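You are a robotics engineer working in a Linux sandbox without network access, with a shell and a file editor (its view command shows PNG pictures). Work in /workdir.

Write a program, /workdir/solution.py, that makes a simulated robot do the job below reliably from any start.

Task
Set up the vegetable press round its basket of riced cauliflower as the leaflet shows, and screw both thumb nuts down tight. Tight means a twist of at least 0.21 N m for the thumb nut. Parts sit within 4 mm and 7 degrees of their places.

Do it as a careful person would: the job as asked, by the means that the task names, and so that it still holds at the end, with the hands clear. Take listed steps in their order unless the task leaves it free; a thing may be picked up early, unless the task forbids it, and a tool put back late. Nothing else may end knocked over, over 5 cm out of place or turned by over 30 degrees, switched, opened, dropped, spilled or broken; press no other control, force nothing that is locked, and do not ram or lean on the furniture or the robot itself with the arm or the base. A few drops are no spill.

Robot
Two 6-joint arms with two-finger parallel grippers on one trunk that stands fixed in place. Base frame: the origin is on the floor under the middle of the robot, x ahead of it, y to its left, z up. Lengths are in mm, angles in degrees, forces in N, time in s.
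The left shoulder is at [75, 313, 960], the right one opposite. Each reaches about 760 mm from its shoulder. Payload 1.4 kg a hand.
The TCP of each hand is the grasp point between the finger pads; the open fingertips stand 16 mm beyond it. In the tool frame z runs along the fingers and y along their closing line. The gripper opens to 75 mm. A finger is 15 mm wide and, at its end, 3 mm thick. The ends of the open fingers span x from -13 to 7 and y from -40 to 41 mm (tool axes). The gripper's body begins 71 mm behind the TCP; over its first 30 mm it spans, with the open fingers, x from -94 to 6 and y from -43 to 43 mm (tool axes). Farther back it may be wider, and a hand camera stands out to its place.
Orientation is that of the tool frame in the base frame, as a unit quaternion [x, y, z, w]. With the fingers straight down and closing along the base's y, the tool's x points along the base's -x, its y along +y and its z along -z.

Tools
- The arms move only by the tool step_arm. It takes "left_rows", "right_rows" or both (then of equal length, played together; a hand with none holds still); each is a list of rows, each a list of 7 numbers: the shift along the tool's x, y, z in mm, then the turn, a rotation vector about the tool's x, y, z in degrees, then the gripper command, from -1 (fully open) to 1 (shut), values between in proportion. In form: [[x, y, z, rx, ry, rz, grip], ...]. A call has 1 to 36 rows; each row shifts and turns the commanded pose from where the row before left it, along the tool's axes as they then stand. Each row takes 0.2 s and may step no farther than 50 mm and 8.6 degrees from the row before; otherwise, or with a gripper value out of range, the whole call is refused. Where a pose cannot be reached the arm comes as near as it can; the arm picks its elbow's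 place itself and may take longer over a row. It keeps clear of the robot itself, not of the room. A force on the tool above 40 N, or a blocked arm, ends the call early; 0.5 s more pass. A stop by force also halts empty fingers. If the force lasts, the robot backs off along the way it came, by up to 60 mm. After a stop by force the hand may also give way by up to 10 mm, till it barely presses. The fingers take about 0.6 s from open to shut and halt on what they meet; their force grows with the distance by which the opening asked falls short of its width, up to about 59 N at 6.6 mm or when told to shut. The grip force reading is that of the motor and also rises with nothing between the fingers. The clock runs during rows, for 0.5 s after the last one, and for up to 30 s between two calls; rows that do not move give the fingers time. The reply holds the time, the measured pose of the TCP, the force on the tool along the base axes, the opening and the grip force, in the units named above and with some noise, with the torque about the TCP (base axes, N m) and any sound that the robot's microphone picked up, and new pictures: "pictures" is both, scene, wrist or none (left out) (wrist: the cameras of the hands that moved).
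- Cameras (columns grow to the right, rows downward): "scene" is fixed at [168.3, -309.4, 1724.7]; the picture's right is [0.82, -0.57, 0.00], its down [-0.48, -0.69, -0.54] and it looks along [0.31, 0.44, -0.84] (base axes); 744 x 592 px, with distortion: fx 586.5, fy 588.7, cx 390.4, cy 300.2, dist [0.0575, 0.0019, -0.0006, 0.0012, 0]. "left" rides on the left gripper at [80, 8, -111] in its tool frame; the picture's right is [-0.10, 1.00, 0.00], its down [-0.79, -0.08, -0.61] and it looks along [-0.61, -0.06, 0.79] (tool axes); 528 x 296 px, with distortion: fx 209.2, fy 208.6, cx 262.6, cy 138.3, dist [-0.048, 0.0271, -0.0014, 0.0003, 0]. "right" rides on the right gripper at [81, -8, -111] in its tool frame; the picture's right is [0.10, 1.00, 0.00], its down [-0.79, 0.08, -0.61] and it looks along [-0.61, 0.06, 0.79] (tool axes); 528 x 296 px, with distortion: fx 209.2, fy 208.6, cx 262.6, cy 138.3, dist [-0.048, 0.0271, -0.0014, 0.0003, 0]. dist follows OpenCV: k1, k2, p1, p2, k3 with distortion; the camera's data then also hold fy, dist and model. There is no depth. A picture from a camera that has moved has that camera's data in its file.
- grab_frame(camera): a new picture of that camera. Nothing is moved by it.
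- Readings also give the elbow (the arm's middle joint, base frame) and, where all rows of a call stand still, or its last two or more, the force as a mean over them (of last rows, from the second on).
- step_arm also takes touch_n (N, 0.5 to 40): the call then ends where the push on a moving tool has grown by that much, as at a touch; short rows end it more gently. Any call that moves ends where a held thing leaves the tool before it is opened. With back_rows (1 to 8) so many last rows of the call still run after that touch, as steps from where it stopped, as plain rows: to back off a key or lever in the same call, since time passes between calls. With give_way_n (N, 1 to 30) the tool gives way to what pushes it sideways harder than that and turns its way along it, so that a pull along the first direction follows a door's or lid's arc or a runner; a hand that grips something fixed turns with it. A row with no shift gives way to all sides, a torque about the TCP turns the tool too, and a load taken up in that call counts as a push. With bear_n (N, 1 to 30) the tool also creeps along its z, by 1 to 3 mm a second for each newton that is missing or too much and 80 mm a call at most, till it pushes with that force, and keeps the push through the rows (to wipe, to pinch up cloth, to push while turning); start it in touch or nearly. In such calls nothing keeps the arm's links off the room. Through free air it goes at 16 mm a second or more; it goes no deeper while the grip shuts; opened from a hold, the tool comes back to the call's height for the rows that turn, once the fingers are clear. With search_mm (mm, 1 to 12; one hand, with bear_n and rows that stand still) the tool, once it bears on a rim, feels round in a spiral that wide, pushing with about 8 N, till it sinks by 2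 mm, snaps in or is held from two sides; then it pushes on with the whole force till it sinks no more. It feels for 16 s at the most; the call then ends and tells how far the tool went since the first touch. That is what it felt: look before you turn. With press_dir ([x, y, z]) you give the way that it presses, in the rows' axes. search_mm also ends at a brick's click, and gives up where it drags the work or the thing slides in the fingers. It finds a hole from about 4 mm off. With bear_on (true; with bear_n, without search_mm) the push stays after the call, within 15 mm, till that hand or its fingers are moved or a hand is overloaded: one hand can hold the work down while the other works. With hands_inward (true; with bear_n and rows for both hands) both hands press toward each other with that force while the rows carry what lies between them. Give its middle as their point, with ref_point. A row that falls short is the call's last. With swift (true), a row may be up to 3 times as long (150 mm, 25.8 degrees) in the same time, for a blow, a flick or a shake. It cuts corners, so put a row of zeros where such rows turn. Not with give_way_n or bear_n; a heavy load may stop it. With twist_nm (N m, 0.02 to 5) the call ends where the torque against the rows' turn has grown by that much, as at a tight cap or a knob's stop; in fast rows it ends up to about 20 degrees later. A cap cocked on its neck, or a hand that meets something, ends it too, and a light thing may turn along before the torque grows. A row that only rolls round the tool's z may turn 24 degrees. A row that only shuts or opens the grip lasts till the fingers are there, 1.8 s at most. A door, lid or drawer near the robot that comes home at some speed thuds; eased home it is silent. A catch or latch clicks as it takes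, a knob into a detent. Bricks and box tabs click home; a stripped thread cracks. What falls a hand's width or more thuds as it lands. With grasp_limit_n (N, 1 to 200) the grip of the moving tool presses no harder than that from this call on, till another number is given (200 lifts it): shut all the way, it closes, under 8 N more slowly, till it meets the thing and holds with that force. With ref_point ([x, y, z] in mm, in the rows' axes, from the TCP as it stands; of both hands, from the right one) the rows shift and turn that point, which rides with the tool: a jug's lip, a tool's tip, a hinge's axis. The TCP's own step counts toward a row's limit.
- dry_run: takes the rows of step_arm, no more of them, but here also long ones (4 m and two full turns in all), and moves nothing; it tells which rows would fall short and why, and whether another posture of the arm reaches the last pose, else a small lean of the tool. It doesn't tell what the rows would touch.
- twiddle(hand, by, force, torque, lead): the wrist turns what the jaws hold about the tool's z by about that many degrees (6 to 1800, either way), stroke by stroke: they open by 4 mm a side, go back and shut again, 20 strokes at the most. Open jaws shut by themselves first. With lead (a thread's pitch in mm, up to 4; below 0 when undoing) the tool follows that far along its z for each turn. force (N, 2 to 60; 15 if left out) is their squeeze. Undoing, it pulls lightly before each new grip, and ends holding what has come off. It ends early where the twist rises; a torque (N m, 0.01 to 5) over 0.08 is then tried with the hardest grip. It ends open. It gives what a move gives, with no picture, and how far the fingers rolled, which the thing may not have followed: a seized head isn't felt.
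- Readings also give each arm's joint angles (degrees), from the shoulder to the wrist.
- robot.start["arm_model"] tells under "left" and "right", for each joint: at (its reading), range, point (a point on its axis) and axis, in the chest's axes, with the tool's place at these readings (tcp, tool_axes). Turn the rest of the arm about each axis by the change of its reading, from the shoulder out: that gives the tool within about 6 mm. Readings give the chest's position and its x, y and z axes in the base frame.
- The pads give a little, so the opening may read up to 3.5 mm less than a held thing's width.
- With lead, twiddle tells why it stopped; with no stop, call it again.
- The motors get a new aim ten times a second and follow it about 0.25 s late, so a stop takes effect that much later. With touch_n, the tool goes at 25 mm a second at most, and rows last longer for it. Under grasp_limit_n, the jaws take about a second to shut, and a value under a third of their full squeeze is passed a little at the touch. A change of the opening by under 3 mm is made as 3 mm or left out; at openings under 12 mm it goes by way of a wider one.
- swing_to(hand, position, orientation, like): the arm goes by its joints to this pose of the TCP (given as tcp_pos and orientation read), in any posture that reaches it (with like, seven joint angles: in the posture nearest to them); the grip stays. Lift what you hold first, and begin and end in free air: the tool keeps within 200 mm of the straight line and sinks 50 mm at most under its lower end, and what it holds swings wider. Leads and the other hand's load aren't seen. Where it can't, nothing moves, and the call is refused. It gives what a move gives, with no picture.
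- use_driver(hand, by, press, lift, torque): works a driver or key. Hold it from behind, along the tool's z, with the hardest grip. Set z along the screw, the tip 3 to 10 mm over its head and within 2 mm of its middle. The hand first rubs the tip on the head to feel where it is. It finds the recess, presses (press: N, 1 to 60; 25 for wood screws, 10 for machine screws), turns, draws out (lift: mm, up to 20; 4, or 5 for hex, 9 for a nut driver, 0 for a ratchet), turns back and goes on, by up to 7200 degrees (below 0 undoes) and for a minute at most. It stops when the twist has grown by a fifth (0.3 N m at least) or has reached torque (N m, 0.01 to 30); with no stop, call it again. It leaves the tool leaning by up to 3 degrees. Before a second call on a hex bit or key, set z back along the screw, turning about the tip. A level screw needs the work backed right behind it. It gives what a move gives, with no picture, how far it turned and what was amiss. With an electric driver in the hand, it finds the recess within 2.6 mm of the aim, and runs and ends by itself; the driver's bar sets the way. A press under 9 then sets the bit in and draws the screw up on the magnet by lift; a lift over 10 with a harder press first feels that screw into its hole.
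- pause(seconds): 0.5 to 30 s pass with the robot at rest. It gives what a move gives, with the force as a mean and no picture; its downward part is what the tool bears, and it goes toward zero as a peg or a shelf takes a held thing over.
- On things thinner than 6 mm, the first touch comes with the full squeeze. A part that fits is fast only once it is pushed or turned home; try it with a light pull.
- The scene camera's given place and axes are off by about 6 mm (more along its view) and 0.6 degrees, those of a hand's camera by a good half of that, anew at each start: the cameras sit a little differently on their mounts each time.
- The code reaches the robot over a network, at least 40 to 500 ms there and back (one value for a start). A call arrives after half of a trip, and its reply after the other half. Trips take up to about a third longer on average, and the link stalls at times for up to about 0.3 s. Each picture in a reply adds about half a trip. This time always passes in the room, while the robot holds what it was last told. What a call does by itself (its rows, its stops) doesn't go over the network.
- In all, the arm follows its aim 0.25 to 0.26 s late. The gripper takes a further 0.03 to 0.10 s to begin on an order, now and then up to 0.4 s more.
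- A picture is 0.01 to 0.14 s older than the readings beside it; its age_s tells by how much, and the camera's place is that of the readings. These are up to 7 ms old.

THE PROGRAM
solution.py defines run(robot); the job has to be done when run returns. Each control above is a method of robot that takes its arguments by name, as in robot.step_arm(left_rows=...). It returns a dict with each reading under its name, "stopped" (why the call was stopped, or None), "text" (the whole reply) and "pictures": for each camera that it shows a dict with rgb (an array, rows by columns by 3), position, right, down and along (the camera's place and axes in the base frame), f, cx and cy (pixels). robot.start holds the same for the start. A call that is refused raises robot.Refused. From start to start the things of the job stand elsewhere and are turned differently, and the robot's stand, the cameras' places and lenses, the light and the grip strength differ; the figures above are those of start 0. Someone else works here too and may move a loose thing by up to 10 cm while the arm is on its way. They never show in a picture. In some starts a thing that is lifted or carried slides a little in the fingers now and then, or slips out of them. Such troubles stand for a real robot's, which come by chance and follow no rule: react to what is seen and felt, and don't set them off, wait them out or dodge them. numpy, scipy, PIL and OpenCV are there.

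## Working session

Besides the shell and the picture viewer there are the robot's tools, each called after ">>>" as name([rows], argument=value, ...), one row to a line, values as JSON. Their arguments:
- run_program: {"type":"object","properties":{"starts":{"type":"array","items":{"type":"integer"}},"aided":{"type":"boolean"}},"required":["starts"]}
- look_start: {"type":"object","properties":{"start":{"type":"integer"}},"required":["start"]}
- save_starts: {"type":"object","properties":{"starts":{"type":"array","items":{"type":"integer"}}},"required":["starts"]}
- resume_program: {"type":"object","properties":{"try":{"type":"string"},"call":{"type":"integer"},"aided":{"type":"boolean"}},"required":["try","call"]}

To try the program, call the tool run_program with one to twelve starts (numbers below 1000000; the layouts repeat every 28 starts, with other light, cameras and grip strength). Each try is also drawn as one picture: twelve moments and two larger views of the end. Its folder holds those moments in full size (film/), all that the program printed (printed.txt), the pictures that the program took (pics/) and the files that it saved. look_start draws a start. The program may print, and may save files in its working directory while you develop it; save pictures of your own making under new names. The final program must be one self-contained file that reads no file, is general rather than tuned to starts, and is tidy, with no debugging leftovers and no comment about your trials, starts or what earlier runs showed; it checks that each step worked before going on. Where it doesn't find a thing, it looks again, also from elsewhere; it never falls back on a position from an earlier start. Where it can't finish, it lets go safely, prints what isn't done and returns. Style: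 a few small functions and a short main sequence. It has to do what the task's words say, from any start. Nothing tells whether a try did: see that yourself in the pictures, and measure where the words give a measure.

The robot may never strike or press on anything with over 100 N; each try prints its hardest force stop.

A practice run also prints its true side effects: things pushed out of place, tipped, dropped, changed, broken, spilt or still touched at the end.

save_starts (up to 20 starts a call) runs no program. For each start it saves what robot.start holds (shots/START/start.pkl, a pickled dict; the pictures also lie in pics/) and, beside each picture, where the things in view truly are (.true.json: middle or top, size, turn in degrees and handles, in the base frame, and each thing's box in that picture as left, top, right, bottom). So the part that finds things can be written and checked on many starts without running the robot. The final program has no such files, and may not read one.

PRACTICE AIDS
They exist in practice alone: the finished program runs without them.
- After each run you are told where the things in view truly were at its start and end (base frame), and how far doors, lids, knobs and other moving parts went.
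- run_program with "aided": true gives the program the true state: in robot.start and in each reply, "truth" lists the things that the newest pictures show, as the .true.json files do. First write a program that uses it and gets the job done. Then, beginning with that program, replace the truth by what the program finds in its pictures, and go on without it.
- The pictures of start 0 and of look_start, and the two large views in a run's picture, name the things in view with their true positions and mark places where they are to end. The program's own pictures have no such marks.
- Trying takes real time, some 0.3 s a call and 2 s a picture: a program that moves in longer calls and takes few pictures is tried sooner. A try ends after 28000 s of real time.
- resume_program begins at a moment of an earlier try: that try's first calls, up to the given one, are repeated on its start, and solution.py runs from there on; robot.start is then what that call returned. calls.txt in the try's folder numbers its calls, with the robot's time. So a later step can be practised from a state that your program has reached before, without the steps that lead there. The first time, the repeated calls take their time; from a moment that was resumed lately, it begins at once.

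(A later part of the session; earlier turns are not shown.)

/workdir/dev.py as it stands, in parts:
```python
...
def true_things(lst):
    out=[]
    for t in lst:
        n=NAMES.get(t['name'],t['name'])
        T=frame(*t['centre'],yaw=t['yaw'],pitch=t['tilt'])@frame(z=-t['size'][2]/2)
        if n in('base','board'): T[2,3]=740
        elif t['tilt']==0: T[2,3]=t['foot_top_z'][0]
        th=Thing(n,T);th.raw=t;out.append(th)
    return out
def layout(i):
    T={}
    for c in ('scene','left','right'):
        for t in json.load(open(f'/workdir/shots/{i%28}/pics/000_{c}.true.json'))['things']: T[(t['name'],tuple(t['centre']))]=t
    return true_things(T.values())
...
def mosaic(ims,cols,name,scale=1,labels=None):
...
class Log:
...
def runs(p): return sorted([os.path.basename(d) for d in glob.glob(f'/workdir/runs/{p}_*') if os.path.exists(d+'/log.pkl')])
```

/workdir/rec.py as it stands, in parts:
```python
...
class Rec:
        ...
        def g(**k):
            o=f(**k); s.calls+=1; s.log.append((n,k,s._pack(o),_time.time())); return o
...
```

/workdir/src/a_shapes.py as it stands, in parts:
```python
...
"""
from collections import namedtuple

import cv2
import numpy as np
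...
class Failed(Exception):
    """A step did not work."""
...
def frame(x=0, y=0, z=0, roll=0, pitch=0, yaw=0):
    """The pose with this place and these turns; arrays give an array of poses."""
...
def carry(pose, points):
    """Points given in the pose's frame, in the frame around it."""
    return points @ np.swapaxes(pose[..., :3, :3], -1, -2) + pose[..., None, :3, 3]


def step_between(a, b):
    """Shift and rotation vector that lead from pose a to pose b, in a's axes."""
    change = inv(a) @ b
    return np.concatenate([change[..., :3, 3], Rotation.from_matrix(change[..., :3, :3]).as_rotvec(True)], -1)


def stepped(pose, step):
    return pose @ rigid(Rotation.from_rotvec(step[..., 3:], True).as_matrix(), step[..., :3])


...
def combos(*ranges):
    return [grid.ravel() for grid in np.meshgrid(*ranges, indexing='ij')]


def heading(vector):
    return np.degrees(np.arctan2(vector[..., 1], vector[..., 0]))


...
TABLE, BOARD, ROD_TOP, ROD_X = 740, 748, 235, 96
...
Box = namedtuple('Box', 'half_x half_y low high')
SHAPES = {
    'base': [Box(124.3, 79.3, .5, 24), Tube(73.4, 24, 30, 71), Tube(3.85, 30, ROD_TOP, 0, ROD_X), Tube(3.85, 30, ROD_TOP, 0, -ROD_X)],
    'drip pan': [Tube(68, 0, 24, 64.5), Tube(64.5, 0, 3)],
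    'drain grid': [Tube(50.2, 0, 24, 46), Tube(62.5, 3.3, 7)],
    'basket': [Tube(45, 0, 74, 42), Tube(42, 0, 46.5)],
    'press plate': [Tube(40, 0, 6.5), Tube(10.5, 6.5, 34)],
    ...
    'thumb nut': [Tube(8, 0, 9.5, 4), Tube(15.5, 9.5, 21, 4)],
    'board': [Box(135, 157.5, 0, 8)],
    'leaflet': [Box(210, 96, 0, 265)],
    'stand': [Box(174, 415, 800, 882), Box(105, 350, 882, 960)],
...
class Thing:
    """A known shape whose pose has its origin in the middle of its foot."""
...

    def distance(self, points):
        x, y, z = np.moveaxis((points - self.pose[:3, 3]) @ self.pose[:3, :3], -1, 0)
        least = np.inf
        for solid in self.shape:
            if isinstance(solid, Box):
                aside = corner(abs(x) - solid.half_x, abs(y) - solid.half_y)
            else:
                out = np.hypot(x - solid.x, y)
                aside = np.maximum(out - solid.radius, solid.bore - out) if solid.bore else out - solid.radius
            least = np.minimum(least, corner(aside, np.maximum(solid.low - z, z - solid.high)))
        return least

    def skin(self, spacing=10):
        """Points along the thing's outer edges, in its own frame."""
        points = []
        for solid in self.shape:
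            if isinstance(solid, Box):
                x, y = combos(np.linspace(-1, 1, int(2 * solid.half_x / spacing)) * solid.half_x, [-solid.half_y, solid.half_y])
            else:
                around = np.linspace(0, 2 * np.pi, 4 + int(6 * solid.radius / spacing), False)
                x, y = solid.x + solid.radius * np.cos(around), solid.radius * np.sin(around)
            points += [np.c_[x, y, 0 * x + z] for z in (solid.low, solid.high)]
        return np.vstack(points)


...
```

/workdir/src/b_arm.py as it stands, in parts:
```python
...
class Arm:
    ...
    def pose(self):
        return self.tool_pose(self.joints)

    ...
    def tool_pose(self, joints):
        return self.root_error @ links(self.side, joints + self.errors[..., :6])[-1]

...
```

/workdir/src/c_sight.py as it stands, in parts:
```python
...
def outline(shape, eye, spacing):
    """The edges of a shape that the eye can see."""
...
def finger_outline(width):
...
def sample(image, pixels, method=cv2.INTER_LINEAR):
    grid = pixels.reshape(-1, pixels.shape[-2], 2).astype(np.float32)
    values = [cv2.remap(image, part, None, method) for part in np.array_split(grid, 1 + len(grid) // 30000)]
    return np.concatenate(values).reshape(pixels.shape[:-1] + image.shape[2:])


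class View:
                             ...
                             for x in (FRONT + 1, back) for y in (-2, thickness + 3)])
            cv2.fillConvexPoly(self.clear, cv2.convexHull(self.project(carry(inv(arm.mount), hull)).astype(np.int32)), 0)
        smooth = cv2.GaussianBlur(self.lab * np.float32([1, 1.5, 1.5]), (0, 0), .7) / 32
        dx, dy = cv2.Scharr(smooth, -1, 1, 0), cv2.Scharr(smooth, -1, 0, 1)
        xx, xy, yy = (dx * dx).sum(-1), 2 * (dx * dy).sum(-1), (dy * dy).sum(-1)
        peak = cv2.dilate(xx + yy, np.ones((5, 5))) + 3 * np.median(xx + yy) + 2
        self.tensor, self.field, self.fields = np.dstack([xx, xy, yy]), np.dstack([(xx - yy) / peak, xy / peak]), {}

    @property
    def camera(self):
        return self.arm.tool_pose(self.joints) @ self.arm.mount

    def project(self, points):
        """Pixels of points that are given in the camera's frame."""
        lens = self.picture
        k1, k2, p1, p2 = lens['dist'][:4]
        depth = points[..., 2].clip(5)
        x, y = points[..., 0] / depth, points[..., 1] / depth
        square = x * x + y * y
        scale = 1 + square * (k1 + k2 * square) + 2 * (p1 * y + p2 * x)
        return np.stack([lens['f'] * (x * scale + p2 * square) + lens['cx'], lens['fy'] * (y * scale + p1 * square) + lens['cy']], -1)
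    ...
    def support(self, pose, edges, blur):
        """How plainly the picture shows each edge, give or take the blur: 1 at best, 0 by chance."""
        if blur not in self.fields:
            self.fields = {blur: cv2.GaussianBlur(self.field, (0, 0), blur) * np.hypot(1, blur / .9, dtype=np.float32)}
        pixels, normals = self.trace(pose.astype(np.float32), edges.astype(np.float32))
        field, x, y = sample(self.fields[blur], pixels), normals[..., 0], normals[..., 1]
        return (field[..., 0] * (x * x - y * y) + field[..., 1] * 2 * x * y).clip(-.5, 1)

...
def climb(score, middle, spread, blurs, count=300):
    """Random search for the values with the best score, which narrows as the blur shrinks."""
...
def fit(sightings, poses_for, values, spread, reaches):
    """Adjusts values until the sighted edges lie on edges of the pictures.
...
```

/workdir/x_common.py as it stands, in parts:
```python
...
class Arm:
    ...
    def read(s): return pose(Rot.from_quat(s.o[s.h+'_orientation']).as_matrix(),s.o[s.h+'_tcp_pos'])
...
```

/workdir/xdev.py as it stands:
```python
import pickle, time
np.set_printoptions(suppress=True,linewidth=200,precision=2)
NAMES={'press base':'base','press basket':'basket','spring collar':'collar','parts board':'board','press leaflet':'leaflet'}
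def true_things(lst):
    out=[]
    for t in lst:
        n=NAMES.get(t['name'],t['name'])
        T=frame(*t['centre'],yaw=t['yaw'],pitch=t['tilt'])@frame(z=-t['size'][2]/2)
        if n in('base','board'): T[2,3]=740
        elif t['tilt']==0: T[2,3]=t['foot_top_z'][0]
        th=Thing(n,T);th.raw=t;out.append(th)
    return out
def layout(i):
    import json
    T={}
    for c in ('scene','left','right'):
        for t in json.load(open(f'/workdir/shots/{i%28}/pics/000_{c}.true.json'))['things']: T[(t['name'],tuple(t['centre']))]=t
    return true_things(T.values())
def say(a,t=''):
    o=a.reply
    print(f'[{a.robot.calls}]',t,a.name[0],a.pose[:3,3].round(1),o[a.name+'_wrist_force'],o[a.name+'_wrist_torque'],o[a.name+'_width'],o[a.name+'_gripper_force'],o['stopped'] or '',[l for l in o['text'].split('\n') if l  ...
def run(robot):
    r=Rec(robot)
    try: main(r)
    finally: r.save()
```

View /workdir/v/a.png

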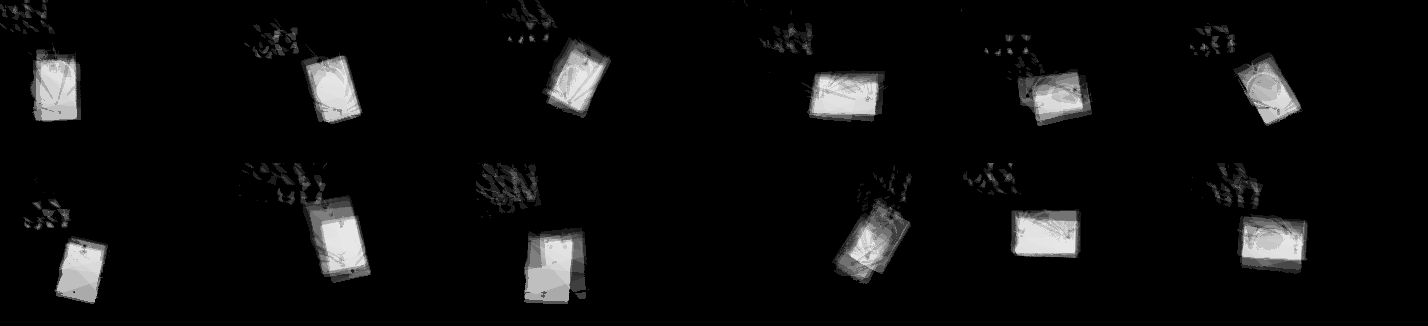

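View /workdir/v/b.png

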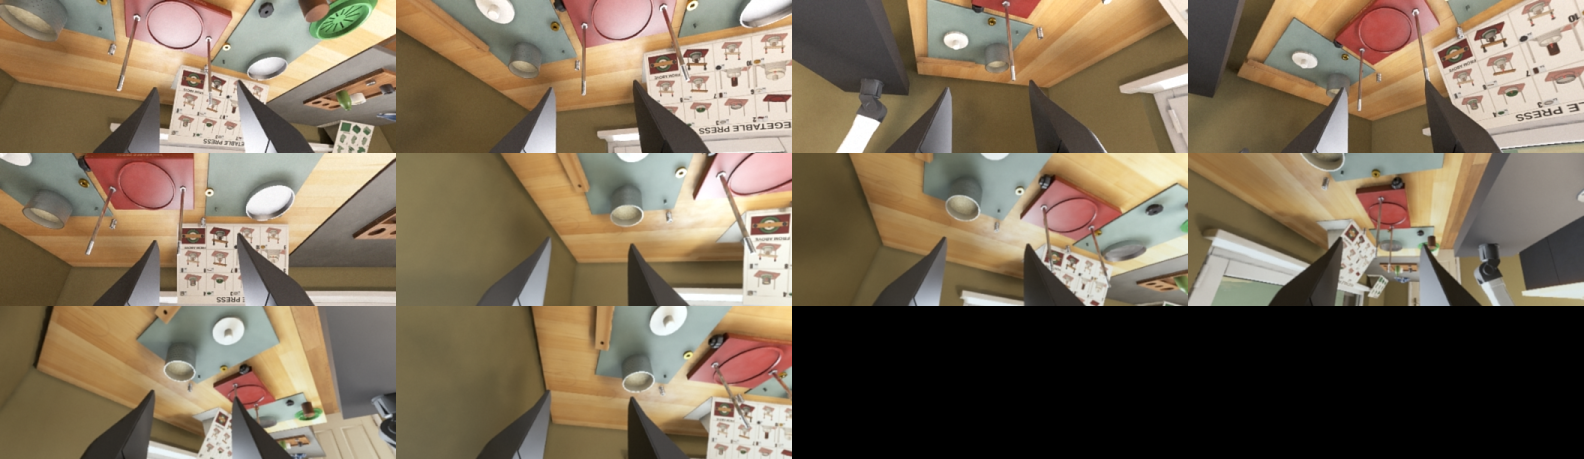

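```bash
cd /workdir && python3 - <<'EOF'
s=open('src/a_shapes.py').read()
s=s.replace("""    return np.concatenate([change[..., :3, 3], Rotation.from_matrix(change[..., :3, :3]).as_rotvec(True)], -1)""",
"""    return np.concatenate([change[..., :3, 3], Rotation.from_matrix(change[..., :3, :3]).as_rotvec(True)], -1)""")
s=s.replace("'leaflet': [Box(210, 96, 0, 265)],","'leaflet': [Box(.5, 210, 0, 297)],")
s=s.replace('''    def distance(self, points):''','''    @property
    def middle(self):
        return self.pose[:3, 3] + self.pose[:3, 2] * self.height / 2

    def distance(self, points):''')
s=s.replace("int(2 * solid.half_x / spacing))","2 + int(2 * solid.half_x / spacing))")
open('src/a_shapes.py','w').write(s)
s=open('src/c_sight.py').read()
s+='''

def match(views, shape, poses, blur, spacing):
    """How well the views bear out the shape at each of these poses, which differ little from the first."""
    total, count = np.zeros(len(poses)), 8
    for view in views:
        seen = inv(view.camera) @ poses
        edges = view.edges(shape, seen[0], spacing)
        if len(edges):
            total, count = total + view.support(seen, edges, blur).sum(1), count + len(edges)
    return total / count


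def colours(views, points):
    """Lightness, a and b of the points in each view, and whether that view shows them."""
    pixels = [view.project(carry(inv(view.camera), points)) for view in views]
    lab = np.array([sample(view.lab, spots) for view, spots in zip(views, pixels)])
    return *np.moveaxis(lab, -1, 0), np.array([sample(view.clear, spots) for view, spots in zip(views, pixels)])


def table_grid(spacing, height):
    x, y = np.mgrid[100:860:spacing, -720:760:spacing]
    return np.dstack([x, y, 0 * x + height]).astype(float)


def coloured_slab(views, name, has_colour):
    """The rough pose of the slab whose top best covers a patch of its colour."""
    slab = SHAPES[name][0]
    grid = table_grid(8, TABLE + slab.high)
    light, a, b, shown = colours(views, grid)
    votes = (shown * (has_colour(grid, light, a, b) - .3)).sum(0) / (shown.sum(0) + .5)
    yaws, around = np.arange(-90, 90, 4), np.dstack([*np.mgrid[-240:241:8, -240:241:8], np.zeros((61, 61))])
    masks = [(abs(carry(frame(yaw=-yaw), around)[..., :2]) < slab[:2]).all(-1) for yaw in yaws]
    scores = np.array([cv2.filter2D(votes, -1, mask / mask.sum(), borderType=cv2.BORDER_CONSTANT) for mask in masks])
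    if scores.max() < .08:
        raise Failed(f'the {name} is not to be seen')
    turn, row, column = np.unravel_index(scores.argmax(), scores.shape)
    return Thing(name, frame(*grid[row, column, :2], TABLE, yaw=yaws[turn]))


# ---------------------------------------------------------------- calibration

ERROR_SPREAD = np.array([.7, 1, 1, 2.5, 2.5, 2, 10, 5, 3, .5, 1, .01, 3, 3, 5, .25, .25, .25])


def slid(pose, values):
    """The pose, slid and turned on the table."""
    return frame(*pose[:3, 3]) @ frame(values[..., 0], values[..., 1], yaw=values[..., 2]) @ frame(*-pose[:3, 3]) @ pose


def calibrate_mount(arm, views):
    """Finds where the camera sits from where the fingers appear."""
    shifts = np.stack(combos(np.arange(-10, 11), np.arange(-10, 11), np.arange(-15, 16, 3), 0, 0, 0), 1)
    tools = inv(stepped(arm.read_mount, shifts))
    scores = sum(view.support(tools, finger_outline(view.width)[::3], 1).mean(1) for view in views)
    arm.errors[12:] = shifts[scores.argmax()]


def calibrate_roughly(arm, views, base):
    """Searches for the arm's errors and the base's pose that explain the views; returns that pose."""
    mount, edges = arm.errors[12:], [outline(base.shape, (inv(base.pose) @ view.camera)[:3, 3], 25) for view in views]

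    def score(trials, blur):
        arm.errors = np.c_[trials[:, :6], np.zeros((len(trials), 6)), np.tile(mount, (len(trials), 1))]
        poses = slid(base.pose, trials[:, 6:])
        return np.mean([view.support(inv(view.camera) @ poses, some, blur).mean(1) for view, some in zip(views, edges)], 0)

    best = climb(score, np.zeros(9), np.r_[ERROR_SPREAD[:6], 15, 15, 5], np.repeat([9, 6, 4, 3, 2, 1], 4), 900)
    print(arm.name, best, score(best[None], 1))
    arm.errors = np.r_[best[:6], np.zeros(6), mount]
    return slid(base.pose, best[6:])


def calibrate(arms, views, landmarks, reaches):
    """Fits the arms' errors and the landmarks' places on the table to all the views."""
    starts = [landmark.pose for landmark in landmarks]
    views = [view for arm in arms for view in views if view.arm is arm]

    def poses_for(values):
        cameras = []
        for arm, errors in zip(arms, values[:36].reshape(2, 18)):
            arm.errors = errors.copy()
            cameras += list(inv(arm.tool_pose(np.array([view.joints for view in views if view.arm is arm])) @ arm.mount))
        for landmark, start, slide in zip(landmarks, starts, values[36:].reshape(-1, 3)):
            landmark.pose = slid(start, slide)
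        tools = {arm: inv(arm.mount) for arm in arms}
        return np.concatenate([cameras @ landmark.pose for landmark in landmarks] + [[tools[view.arm] for view in views]])

    sightings = [(view, partial(view.edges, landmark.shape, spacing=6)) for landmark in landmarks for view in views]
    sightings += [(view, lambda pose, edges=finger_outline(view.width)[::3]: edges) for view in views]
    values = np.concatenate([arm.errors for arm in arms] + [np.zeros(3 * len(landmarks))])
    poses_for(fit(sightings, poses_for, values, np.r_[ERROR_SPREAD, ERROR_SPREAD, [50, 50, 20] * len(landmarks)] / 5, reaches))
'''
open('src/c_sight.py','w').write(s)
s=open('src/a_shapes.py').read()
s=s.replace("from collections import namedtuple\n","from collections import namedtuple\nfrom functools import partial\n")
open('src/a_shapes.py','w').write(s)
EOF
cat > c5.py <<'EOF'
from dev import *
ims=[]
for r in runs('007')[int(sys.argv[1])::2]:
    t=time.time();g=Log(r);V=[g.view(p) for p in g.P];arms=list(g.arms.values());tr=layout(g.n)
    base=coloured_slab(V,'base',lambda X,l,a,b:(a-.9*b>4)&(a>10))
    print(r,base.pose[:2,3],heading(base.pose[:3,0]),tr[0].pose[:2,3],heading(tr[0].pose[:3,0]))
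    ps=[]
    for a in arms:
        vs=[v for v in V if v.arm is a];calibrate_mount(a,vs);ps.append(calibrate_roughly(a,vs,base))
    base.pose=stepped(ps[0],step_between(*ps)/2)
    for a,p in zip(arms,ps): a.errors[6:12]=step_between(a.root,base.pose@inv(p)@a.root)
    V=[g.view(p) for p in g.P]
    calibrate(arms,V,[base],(3,3,2,2,1.5,1.5))
    for a in arms: print('  ',a.errors,np.concatenate([match([v],base.shape,base.pose[None],.5,6) for v in V if v.arm is a]))
    print('  ',base.pose[:2,3],heading(base.pose[:3,0]),time.time()-t)
    B=[]
    for s in (1,-1):
        bd=coloured_slab(V,'board',lambda X,l,a,b:(a<-1)&(a+.6*b<6)&(s*(X[...,1]-base.pose[1,3])>0))
        p0=bd.pose;x=climb(lambda x,bl:match(V,bd.shape,slid(p0,x),bl,20),np.zeros(3),[15,15,4],[6,6,4,4,2,2,1,1]);bd.pose=slid(p0,x)
        print('   board',x,bd.pose[:2,3],heading(bd.pose[:3,0]).round(1),match(V,bd.shape,bd.pose[None],1,20),[(t.pose[:2,3],t.raw['yaw']+90) for t in tr if t.name=='board' and s*(t.pose[1,3]-base.pose[1,3])>0]);B.append(bd)
    X=table_grid(4,748);l,a,b,sh=colours(V,X);m=(sh*((a<-1)&(a+.6*b<6))).sum(0)/(sh.sum(0)+.5);ims.append(np.dstack([m[::-1,::-1]*255]*3).astype(np.uint8))
    lf=[t for t in tr if t.name=='leaflet']
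    if lf:
        p0=frame(*lf[0].raw['centre'][:2],740,yaw=lf[0].raw['yaw']+90);p0[:2,3]+=base.pose[:2,3]-tr[0].pose[:2,3]
        best=[]
        for pitch in range(16,36,2):
            sh=[Box(.5,210,0,265/np.cos(np.radians(pitch)))];p1=p0@frame(-92,pitch=pitch)
            x=climb(lambda x,bl:match(V,sh,slid(p1,x),bl,30),np.zeros(3),[8,8,2],[4,2,2,1,1],150);best.append((match(V,sh,slid(p1,x)[None],1,30)[0].round(2),pitch,x))
        print('   leaflet',sorted(best,key=lambda b:-b[0])[:2])
mosaic(ims,3,'ab'[int(sys.argv[1])])
EOF
sed -i "s/'board': \[Box(135, 157.5, 0, 8)\]/'board': [Box(157.5, 135, 0, 8)]/" src/a_shapes.py
sed -i "s/if n in('base','board'): T\[2,3\]=740/if n=='board': T=T@frame(yaw=90)\n        if n=='leaflet': T=frame(*t['centre'][:2],740,yaw=t['yaw']+90)@frame(-92,pitch=25)\n        if n in('base','board'): T[2,3]=740/" dev.py xdev.py
python3 c5.py 0 > /tmp/o1 & python3 c5.py 1; wait; cat /tmp/o1
```

```text
007_start113 [388. 120.] 14.0 [387. 136.] -163.0
left [-0.5  -2.29  1.73  0.47  1.7   0.34 -5.17 21.26  3.22] [0.35]
right [  0.91  -1.09   0.67   1.36  -2.23  -0.17 -17.73  30.07   3.49] [0.4]
   [-0.14 -0.35  0.11  1.31  1.49  0.64 -1.42  1.35  0.16  0.19 -0.8   0.    3.14 -3.18  2.22 -0.06  0.17  0.07] [0.56 0.6  0.6  0.54 0.54]
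   [-0.2   0.11  0.07  1.5  -1.87 -0.27  1.22 -1.29  0.32 -0.02 -0.84 -0.    1.28 -3.57 -4.64  0.01  0.05  0.01] [0.58 0.55 0.52 0.52 0.52]
   [381.5  140.18] 16.72193132395736 4.547783136367798
   board [ 3.3   8.11 -2.47] [335.3  416.11] 7.5 [0.52] [(array([345., 414.]), 7.0)]
   board [ 4.4  -2.87 -0.04] [ 408.4  -162.87] 6.0 [0.48] [(array([ 416., -165.]), 6.0)]
   leaflet [(np.float64(0.53), 30, array([-4.21,  0.16,  0.26])), (np.float64(0.52), 32, array([-6.25,  1.27, -0.08]))]
007_start117 [364. -24.] -90.0 [362. -34.] -94.0
left [ -0.39  -1.35   0.86   1.9   -1.28  -2.52 -13.8   -9.89  -3.26] [0.42]
right [  0.09   0.08  -1.51  -0.36   1.24  -2.39   8.06 -10.64  -3.78] [0.39]
   [-0.18 -0.25  0.04  2.05 -1.22 -2.59  6.88 -0.04  0.22 -0.02 -0.7   0.   -0.03  0.38  1.45 -0.04  0.02  0.06] [0.61 0.54 0.53 0.5  0.57]
   [ 0.18 -0.21 -0.32 -0.87  1.15 -2.15 -6.85  0.06  0.36 -0.17 -0.53  0.   -3.32 -3.3  -1.05  0.07 -0.07 -0.04] [0.6  0.59 0.5  0.53 0.57]
   [360.38 -36.24] -93.91815641981016 4.460601806640625
   board [53.58 -0.06 -3.82] [385.58 287.94] -93.8 [0.38] [(array([364., 267.]), -2.0)]
   board [  1.34 -13.23   3.09] [ 333.34 -325.23] -2.9 [0.66] [(array([ 339., -323.]), -2.0)]
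   leaflet [(np.float64(0.58), 30, array([-1.24, -1.49,  0.06])), (np.float64(0.56), 32, array([-3.01, -0.25, -0.2 ]))]
007_start119 [388. 184.] 29.999999999999996 [404. 186.] 28.0
left [  1.12  -2.69   1.17  -3.62  -1.23  -1.38  31.41 -18.47  -2.47] [0.25]
right [ 0.8   1.49 -3.75  2.67  0.85  1.64 15.71 13.14 -2.45] [0.35]
   [-0.08 -0.42 -0.44 -2.63 -0.92 -0.86 -4.45  1.23  0.14  0.18 -0.41  0.   -0.71 -0.73  2.31 -0.06  0.07  0.09] [0.51 0.54 0.3  0.51 0.44]
   [-0.31 -0.06 -0.01  0.57  0.93  1.71  4.4  -1.24  0.09  0.06 -0.84 -0.    0.86 -0.25  0.57  0.07  0.1   0.08] [0.58 0.53 0.5  0.54 0.54]
   [412.68 182.44] 27.021125329961336 4.072237253189087
   board [ 9.29  4.53 -1.1 ] [365.29 484.53] 4.9 [0.46] [(array([357., 489.]), 6.0)]
   board [ 3.32 -6.6   1.48] [ 431.32 -102.6 ] 3.5 [0.55] [(array([428., -96.]), 4.0)]
   leaflet [(np.float64(0.54), 32, array([-3.61, -3.68,  0.62])), (np.float64(0.53), 30, array([-1.97, -4.67,  0.42]))]
007_start125 [444.  88.] 14.0 [426.  58.] -167.0
left [ -2.4   -2.21   1.8   -2.39  -1.34  -0.    -6.67 -20.88  -0.41] [0.42]
right [ -0.23   0.41  -1.21   3.95   3.31  -0.51 -19.49 -37.13  -2.51] [0.44]
   [ 0.   -0.25 -0.19 -1.3  -1.25  0.26 -4.08 -0.15  0.04  0.26 -0.75 -0.    2.43 -2.21 -0.4  -0.    0.11  0.04] [0.6  0.56 0.55 0.56 0.54]
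   [-0.21 -0.15  0.2   3.05  3.19 -0.69  4.27  0.22  0.12  0.04 -0.32 -0.    2.1   0.97 -1.09  0.11  0.11  0.04] [0.57 0.55 0.51 0.51 0.54]
   [425.99  52.31] 11.739275712366837 4.165249824523926
   board [3.51 5.94 2.86] [423.51 333.94] -3.1 [0.59] [(array([422., 340.]), -2.0)]
   board [ 0.64 -7.28 -1.63] [ 388.64 -255.28] -3.6 [0.44] [(array([ 397., -249.]), -2.0)]
   leaflet [(np.float64(0.65), 32, array([-0.74, -2.03, -1.56])), (np.float64(0.62), 30, array([ 0.44, -2.7 , -1.17]))]
007_start128 [ 412. -120.] -38.0 [ 467. -149.] 152.0
left [  1.    -0.85   0.48  -5.14  -1.44   4.69  61.63 -49.99   7.76] [0.41]
right [  1.21  -0.74  -0.62  -0.63  -1.41  -1.45  55.22 -12.46  12.33] [0.37]
   [-0.36 -0.24 -0.45 -4.29 -1.18  4.77 -6.18  3.36 -0.08  0.1  -0.25  0.   -1.85 -4.81  1.72  0.03  0.06 -0.02] [0.57 0.49 0.5  0.48 0.52]
   [-0.66 -0.25 -0.2  -0.93 -1.33 -0.8   5.86 -3.35  0.23 -0.23 -0.63 -0.   -1.13  0.07  1.1   0.01 -0.16 -0.13] [0.46 0.53 0.42 0.52 0.48]
   [ 478.38 -152.97] -28.481340262678717 4.146033763885498
   board [7.22 5.7  3.29] [643.22  69.7 ] -38.7 [0.54] []
   board [ 0.31 -3.24 -1.51] [ 276.31 -387.24] -39.5 [0.48] [(array([ 269., -390.]), -38.0)]
007_start136 [436. 168.] -90.0 [434. 165.] -91.0
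left [  0.81  -1.19  -0.4   -1.04  -0.38   3.99   2.3  -15.27  -2.44] [0.38]
right [ 0.35  1.18 -2.39  2.1  -0.64 -1.87 -6.71  5.43 -0.93] [0.4]
   [-0.26 -0.33 -0.4  -1.37 -0.58  3.73 -3.08  2.14  0.47  0.12 -0.58  0.   -0.75 -0.31  0.31 -0.07  0.04 -0.02] [0.53 0.54 0.29 0.53 0.51]
   [-0.4   0.06  0.12  0.77 -0.52 -1.44  2.9  -2.12  0.02 -0.13 -0.77 -0.    1.48 -3.71 -0.64 -0.04 -0.06 -0.09] [0.52 0.55 0.45 0.46 0.53]
   [438.45 161.05] -91.88075279825189 4.0650718212127686
   board [ 58.95  -9.51 -13.31] [438.95 478.49] -91.3 [0.4] [(array([415., 460.]), -1.0)]
   board [ 4.78 -6.33  0.21] [ 400.78 -134.33] -1.8 [0.51] [(array([ 404., -130.]), -1.0)]
007_start112 [396. 280.] 2.0 [419. 266.] -178.0
left [ -0.12  -1.2    0.51  -0.01  -1.98   0.38  20.74 -18.98  -0.94] [0.29]
right [-0.05  0.18 -0.96 -0.72  1.35  1.69 31.35 -8.03 -0.38] [0.29]
   [-0.37 -0.31 -0.21  0.14 -2.02  0.23  3.2   1.8   0.45  0.09 -0.36  0.   -1.48 -1.44 -2.98  0.06  0.03  0.04] [0.46 0.5  0.17 0.6  0.53]
   [-0.2  -0.18 -0.15 -0.88  1.46  1.63 -3.29 -1.77 -0.08 -0.12 -0.64 -0.   -6.68  0.86 -4.8   0.09 -0.08  0.08] [0.63 0.5  0.49 0.47 0.47]
   [424.29 263.84] 1.4205519842048446 4.330936670303345
   board [19.05  1.69 -0.65] [471.05 513.69] 5.4 [0.49] [(array([468., 517.]), 6.0)]
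   board [-1.69 -3.31 -0.42] [530.31 -75.31] 5.6 [0.52] [(array([531., -70.]), 6.0)]
007_start115 [428.  96.] -26.0 [438.  98.] 154.0
left [-0.2  -2.46  1.57 -2.69  1.12 -2.12 16.97  8.25 -0.03] [0.39]
right [-0.64 -3.02  2.93  0.19 -1.21 -2.38 -0.92  4.18 -0.87] [0.43]
   [ 0.17 -0.56 -0.26 -1.84  1.16 -2.14 -7.4  -0.2  -0.22  0.18 -0.75 -0.    2.64 -0.52 -5.71 -0.01  0.05  0.04] [0.53 0.54 0.49 0.52 0.54]
   [-0.21 -0.15  0.11  1.28 -0.83 -2.34  7.25  0.21 -0.02 -0.07 -0.85 -0.    0.31 -0.99 -0.68 -0.14 -0.08 -0.13] [0.54 0.53 0.54 0.49 0.55]
   [439.86 101.41] -26.2120348222147 4.331734895706177
   board [38.87 -1.16 -3.37] [466.87 422.84] -93.4 [0.36] [(array([447., 399.]), -3.0)]
   board [ 4.76 -3.5   2.6 ] [ 416.76 -187.5 ] -3.4 [0.58] [(array([ 418., -190.]), -3.0)]
007_start118 [356.  88.] -70.0 [391. 107.] -81.0
left [  0.7   -2.62   2.13  -1.31  -0.14   0.93  29.18   9.23 -12.92] [0.34]
right [  0.61  -0.37  -1.49  -2.23  -0.87   4.91  41.09  26.42 -10.91] [0.35]
   [-0.3  -0.22 -0.11 -0.13  0.18  1.32  4.7   0.96  0.22  0.21 -0.84  0.   -0.67  1.15  1.16 -0.04  0.05  0.05] [0.56 0.55 0.51 0.53 0.53]
   [-0.06 -0.36 -0.51 -2.93 -0.71  4.36 -4.95 -0.97  0.28  0.01 -0.96 -0.   -1.32 -2.52 -4.84 -0.02  0.02  0.13] [0.56 0.54 0.49 0.49 0.45]
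   [397.17 106.91] -81.72928614312643 4.233015537261963
   board [31.87  6.5  -8.86] [371.87 422.5 ] -86.9 [0.36] [(array([349., 400.]), 3.0)]
   board [ 1.79 -2.22  0.41] [ 381.79 -186.22] 2.4 [0.69] [(array([ 380., -187.]), 3.0)]
007_start122 [324. 176.] -14.0 [328. 186.] 167.0
left [-0.11  0.01 -1.58 -1.68  1.08 -0.04 17.36 10.71  0.43] [0.21]
right [ 0.53 -2.29  1.75  0.24 -0.68  0.73 -9.43 16.96  0.57] [0.29]
   [-0.01 -0.31 -0.32 -2.12  1.12  0.33 -3.72  0.18  0.02  0.13 -0.32  0.   -0.53  3.25 -0.52 -0.02  0.01  0.01] [0.58 0.67 0.4  0.48 0.58]
   [-0.19 -0.29 -0.08  0.54 -0.24  0.63  3.56 -0.18  0.29  0.06 -0.51 -0.    2.25 -1.86  4.89 -0.11 -0.01 -0.05] [0.53 0.52 0.48 0.5  0.54]
   [332.   189.27] -13.382357555053284 4.146066904067993
   board [10.18  8.6  -0.36] [318.18 472.6 ] 5.6 [0.48] [(array([316., 474.]), 5.0)]
   board [-4.96 -4.07 -0.53] [ 367.04 -140.07] 1.5 [0.44] [(array([ 369., -140.]), 2.0)]
007_start127 [324. 200.] -6.000000000000001 [316. 176.] -1.0
left [ -0.47  -0.45   0.65   2.44   0.76  -7.17 -18.61 -18.95   4.17] [0.23]
right [ -1.    -0.96   0.05   1.72   2.2   -1.32  -1.72 -34.33   1.93] [0.28]
   [ 0.25  0.1   0.29  2.7   0.86 -5.65  3.45 -1.77  0.12  0.22 -0.54 -0.    0.92 -4.06  0.66  0.06  0.05  0.13] [0.58 0.53 0.34 0.46 0.48]
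   [ 0.41 -0.25 -0.04  1.23  2.08 -1.69 -3.23  1.75  0.15  0.05 -0.59  0.   -2.76  2.34  0.55  0.07  0.14  0.14] [0.59 0.54 0.44 0.48 0.53]
   [308.33 175.85] -1.1581741374878705 4.194500923156738
   board [ 5.4   6.13 -0.26] [361.4  478.13] 1.7 [0.48] [(array([374., 481.]), 2.0)]
   board [-0.05 -6.26 -0.53] [ 379.95 -126.26] 1.5 [0.5] [(array([ 390., -122.]), 1.0)]
007_start130 [460. 128.] -90.0 [457. 143.] -89.0
left [ -0.42  -2.51   2.45   2.28  -0.53   0.34 -19.83  14.59   1.37] [0.45]
right [ 0.02  0.01 -1.73  1.   -0.61 -1.22  1.37 17.26 -0.13] [0.4]
   [-0.07  0.03  0.33  2.94 -0.39  0.18  5.59  1.55  0.19  0.15 -0.66  0.    2.94 -2.91  4.64 -0.07  0.07  0.  ] [0.5  0.49 0.55 0.51 0.53]
   [ 0.22 -0.22 -0.11  0.01 -0.61 -1.34 -5.59 -1.53  0.13 -0.08 -0.77  0.   -1.94  2.68 -3.45 -0.05  0.04  0.04] [0.58 0.54 0.44 0.44 0.52]
   [450.77 142.23] -89.43293784215066 4.043642997741699
   board [-5.33  4.36  1.14] [398.67 460.36] -88.9 [0.37] [(array([429., 437.]), 1.0)]
   board [ 4.65 -0.64  2.13] [ 424.65 -152.64] 0.1 [0.58] [(array([ 435., -153.]), 1.0)]
```

```bash
cd /workdir && ls && wc -l src/*.py && cat src/a_shapes.py
```

```text
c1.py
c2.py
c3.py
c4.py
c5.py
cam.py
dev.py
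fit0.py
geo.py
geo2.py
geo3.py
kin.py
lg.py
mk.sh
pics
rec.py
runs
shots
solution.py
src
start0
t1.py
t2.py
t3.py
t4.py
tab.py
v
x1.py
x2.py
x3.py
x4.py
x_common.py
xdev.py
  133 src/a_shapes.py
  220 src/b_arm.py
  269 src/c_sight.py
  622 total
"""Sets up the vegetable press as its leaflet shows and screws both thumb nuts down tight.

Lengths are in mm, angles in degrees; a pose is a 4 x 4 matrix in the base frame.
"""
from collections import namedtuple
from functools import partial

import cv2
import numpy as np
from numpy.linalg import inv, norm
from scipy.sparse.csgraph import dijkstra
from scipy.spatial.distance import cdist
from scipy.spatial.transform import Rotation


class Failed(Exception):
    """A step did not work."""


# ---------------------------------------------------------------- poses

def frame(x=0, y=0, z=0, roll=0, pitch=0, yaw=0):
    """The pose with this place and these turns; arrays give an array of poses."""
    x, y, z, *turns = np.broadcast_arrays(x, y, z, roll, pitch, yaw)
    (a, b, c), (d, e, f) = np.cos(np.radians(turns)), np.sin(np.radians(turns))
    cells = [c * b, c * e * d - f * a, c * e * a + f * d, x,
             f * b, f * e * d + c * a, f * e * a - c * d, y,
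             -e, b * d, b * a, z, 0 * a, 0 * a, 0 * a, 0 * a + 1]
    return np.stack(cells, -1).reshape(x.shape + (4, 4))


def rigid(rotation, place):
    pose = np.zeros(np.shape(place)[:-1] + (4, 4))
    pose[..., :3, :3], pose[..., :3, 3], pose[..., 3, 3] = rotation, place, 1
    return pose


def carry(pose, points):
    """Points given in the pose's frame, in the frame around it."""
    return points @ np.swapaxes(pose[..., :3, :3], -1, -2) + pose[..., None, :3, 3]


def step_between(a, b):
    """Shift and rotation vector that lead from pose a to pose b, in a's axes."""
    change = inv(a) @ b
    return np.concatenate([change[..., :3, 3], Rotation.from_matrix(change[..., :3, :3]).as_rotvec(True)], -1)


def stepped(pose, step):
    return pose @ rigid(Rotation.from_rotvec(step[..., 3:], True).as_matrix(), step[..., :3])


def line(a, b, shift, turn):
    """Poses from a to b, no more than that shift and turn apart."""
    step = step_between(a, b)
    count = int(max(norm(step[:3]) / shift, norm(step[3:]) / turn)) + 1
    return stepped(a, np.linspace(0, 1, count + 1)[:, None] * step)


def combos(*ranges):
    return [grid.ravel() for grid in np.meshgrid(*ranges, indexing='ij')]


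def heading(vector):
    return np.degrees(np.arctan2(vector[..., 1], vector[..., 0]))


def lean(pose):
    return np.degrees(np.arccos(np.clip(pose[..., 2, 2], -1, 1)))


# ---------------------------------------------------------------- things

TABLE, BOARD, ROD_TOP, ROD_X = 740, 748, 235, 96
Tube = namedtuple('Tube', 'radius low high bore x', defaults=(0, 0))
Box = namedtuple('Box', 'half_x half_y low high')
SHAPES = {
    'base': [Box(124.3, 79.3, .5, 24), Tube(73.4, 24, 30, 71), Tube(3.85, 30, ROD_TOP, 0, ROD_X), Tube(3.85, 30, ROD_TOP, 0, -ROD_X)],
    'drip pan': [Tube(68, 0, 24, 64.5), Tube(64.5, 0, 3)],
    'drain grid': [Tube(50.2, 0, 24, 46), Tube(62.5, 3.3, 7)],
    'basket': [Tube(45, 0, 74, 42), Tube(42, 0, 46.5)],
    'press plate': [Tube(40, 0, 6.5), Tube(10.5, 6.5, 34)],
    'pusher block': [Tube(21, 0, 60)],
    'cross bar': [Box(116, 18, 0, 18)],
    'spring': [Tube(8.5, 0, 36, 5.7)],
    'collar': [Tube(11, 0, 9, 4.7)],
    'thumb nut': [Tube(8, 0, 9.5, 4), Tube(15.5, 9.5, 21, 4)],
    'board': [Box(157.5, 135, 0, 8)],
    'leaflet': [Box(.5, 210, 0, 297)],
    'stand': [Box(174, 415, 800, 882), Box(105, 350, 882, 960)],
    'wall': [Box(900, 100, 0, 2000)],
}


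class Thing:
    """A known shape whose pose has its origin in the middle of its foot."""

    def __init__(self, name, pose):
        self.name, self.pose, self.shape = name, pose, SHAPES[name]
        self.height = max(solid.high for solid in self.shape)

    @property
    def middle(self):
        return self.pose[:3, 3] + self.pose[:3, 2] * self.height / 2

    def distance(self, points):
        x, y, z = np.moveaxis((points - self.pose[:3, 3]) @ self.pose[:3, :3], -1, 0)
        least = np.inf
        for solid in self.shape:
            if isinstance(solid, Box):
                aside = corner(abs(x) - solid.half_x, abs(y) - solid.half_y)
            else:
                out = np.hypot(x - solid.x, y)
                aside = np.maximum(out - solid.radius, solid.bore - out) if solid.bore else out - solid.radius
            least = np.minimum(least, corner(aside, np.maximum(solid.low - z, z - solid.high)))
        return least

    def skin(self, spacing=10):
        """Points along the thing's outer edges, in its own frame."""
        points = []
        for solid in self.shape:
            if isinstance(solid, Box):
                x, y = combos(np.linspace(-1, 1, 2 + int(2 * solid.half_x / spacing)) * solid.half_x, [-solid.half_y, solid.half_y])
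            else:
                around = np.linspace(0, 2 * np.pi, 4 + int(6 * solid.radius / spacing), False)
                x, y = solid.x + solid.radius * np.cos(around), solid.radius * np.sin(around)
            points += [np.c_[x, y, 0 * x + z] for z in (solid.low, solid.high)]
        return np.vstack(points)


def corner(a, b):
    """Signed distance to a corner from the signed distances to its two faces."""
    return np.hypot(np.maximum(a, 0), np.maximum(b, 0)) + np.minimum(np.maximum(a, b), 0)
```

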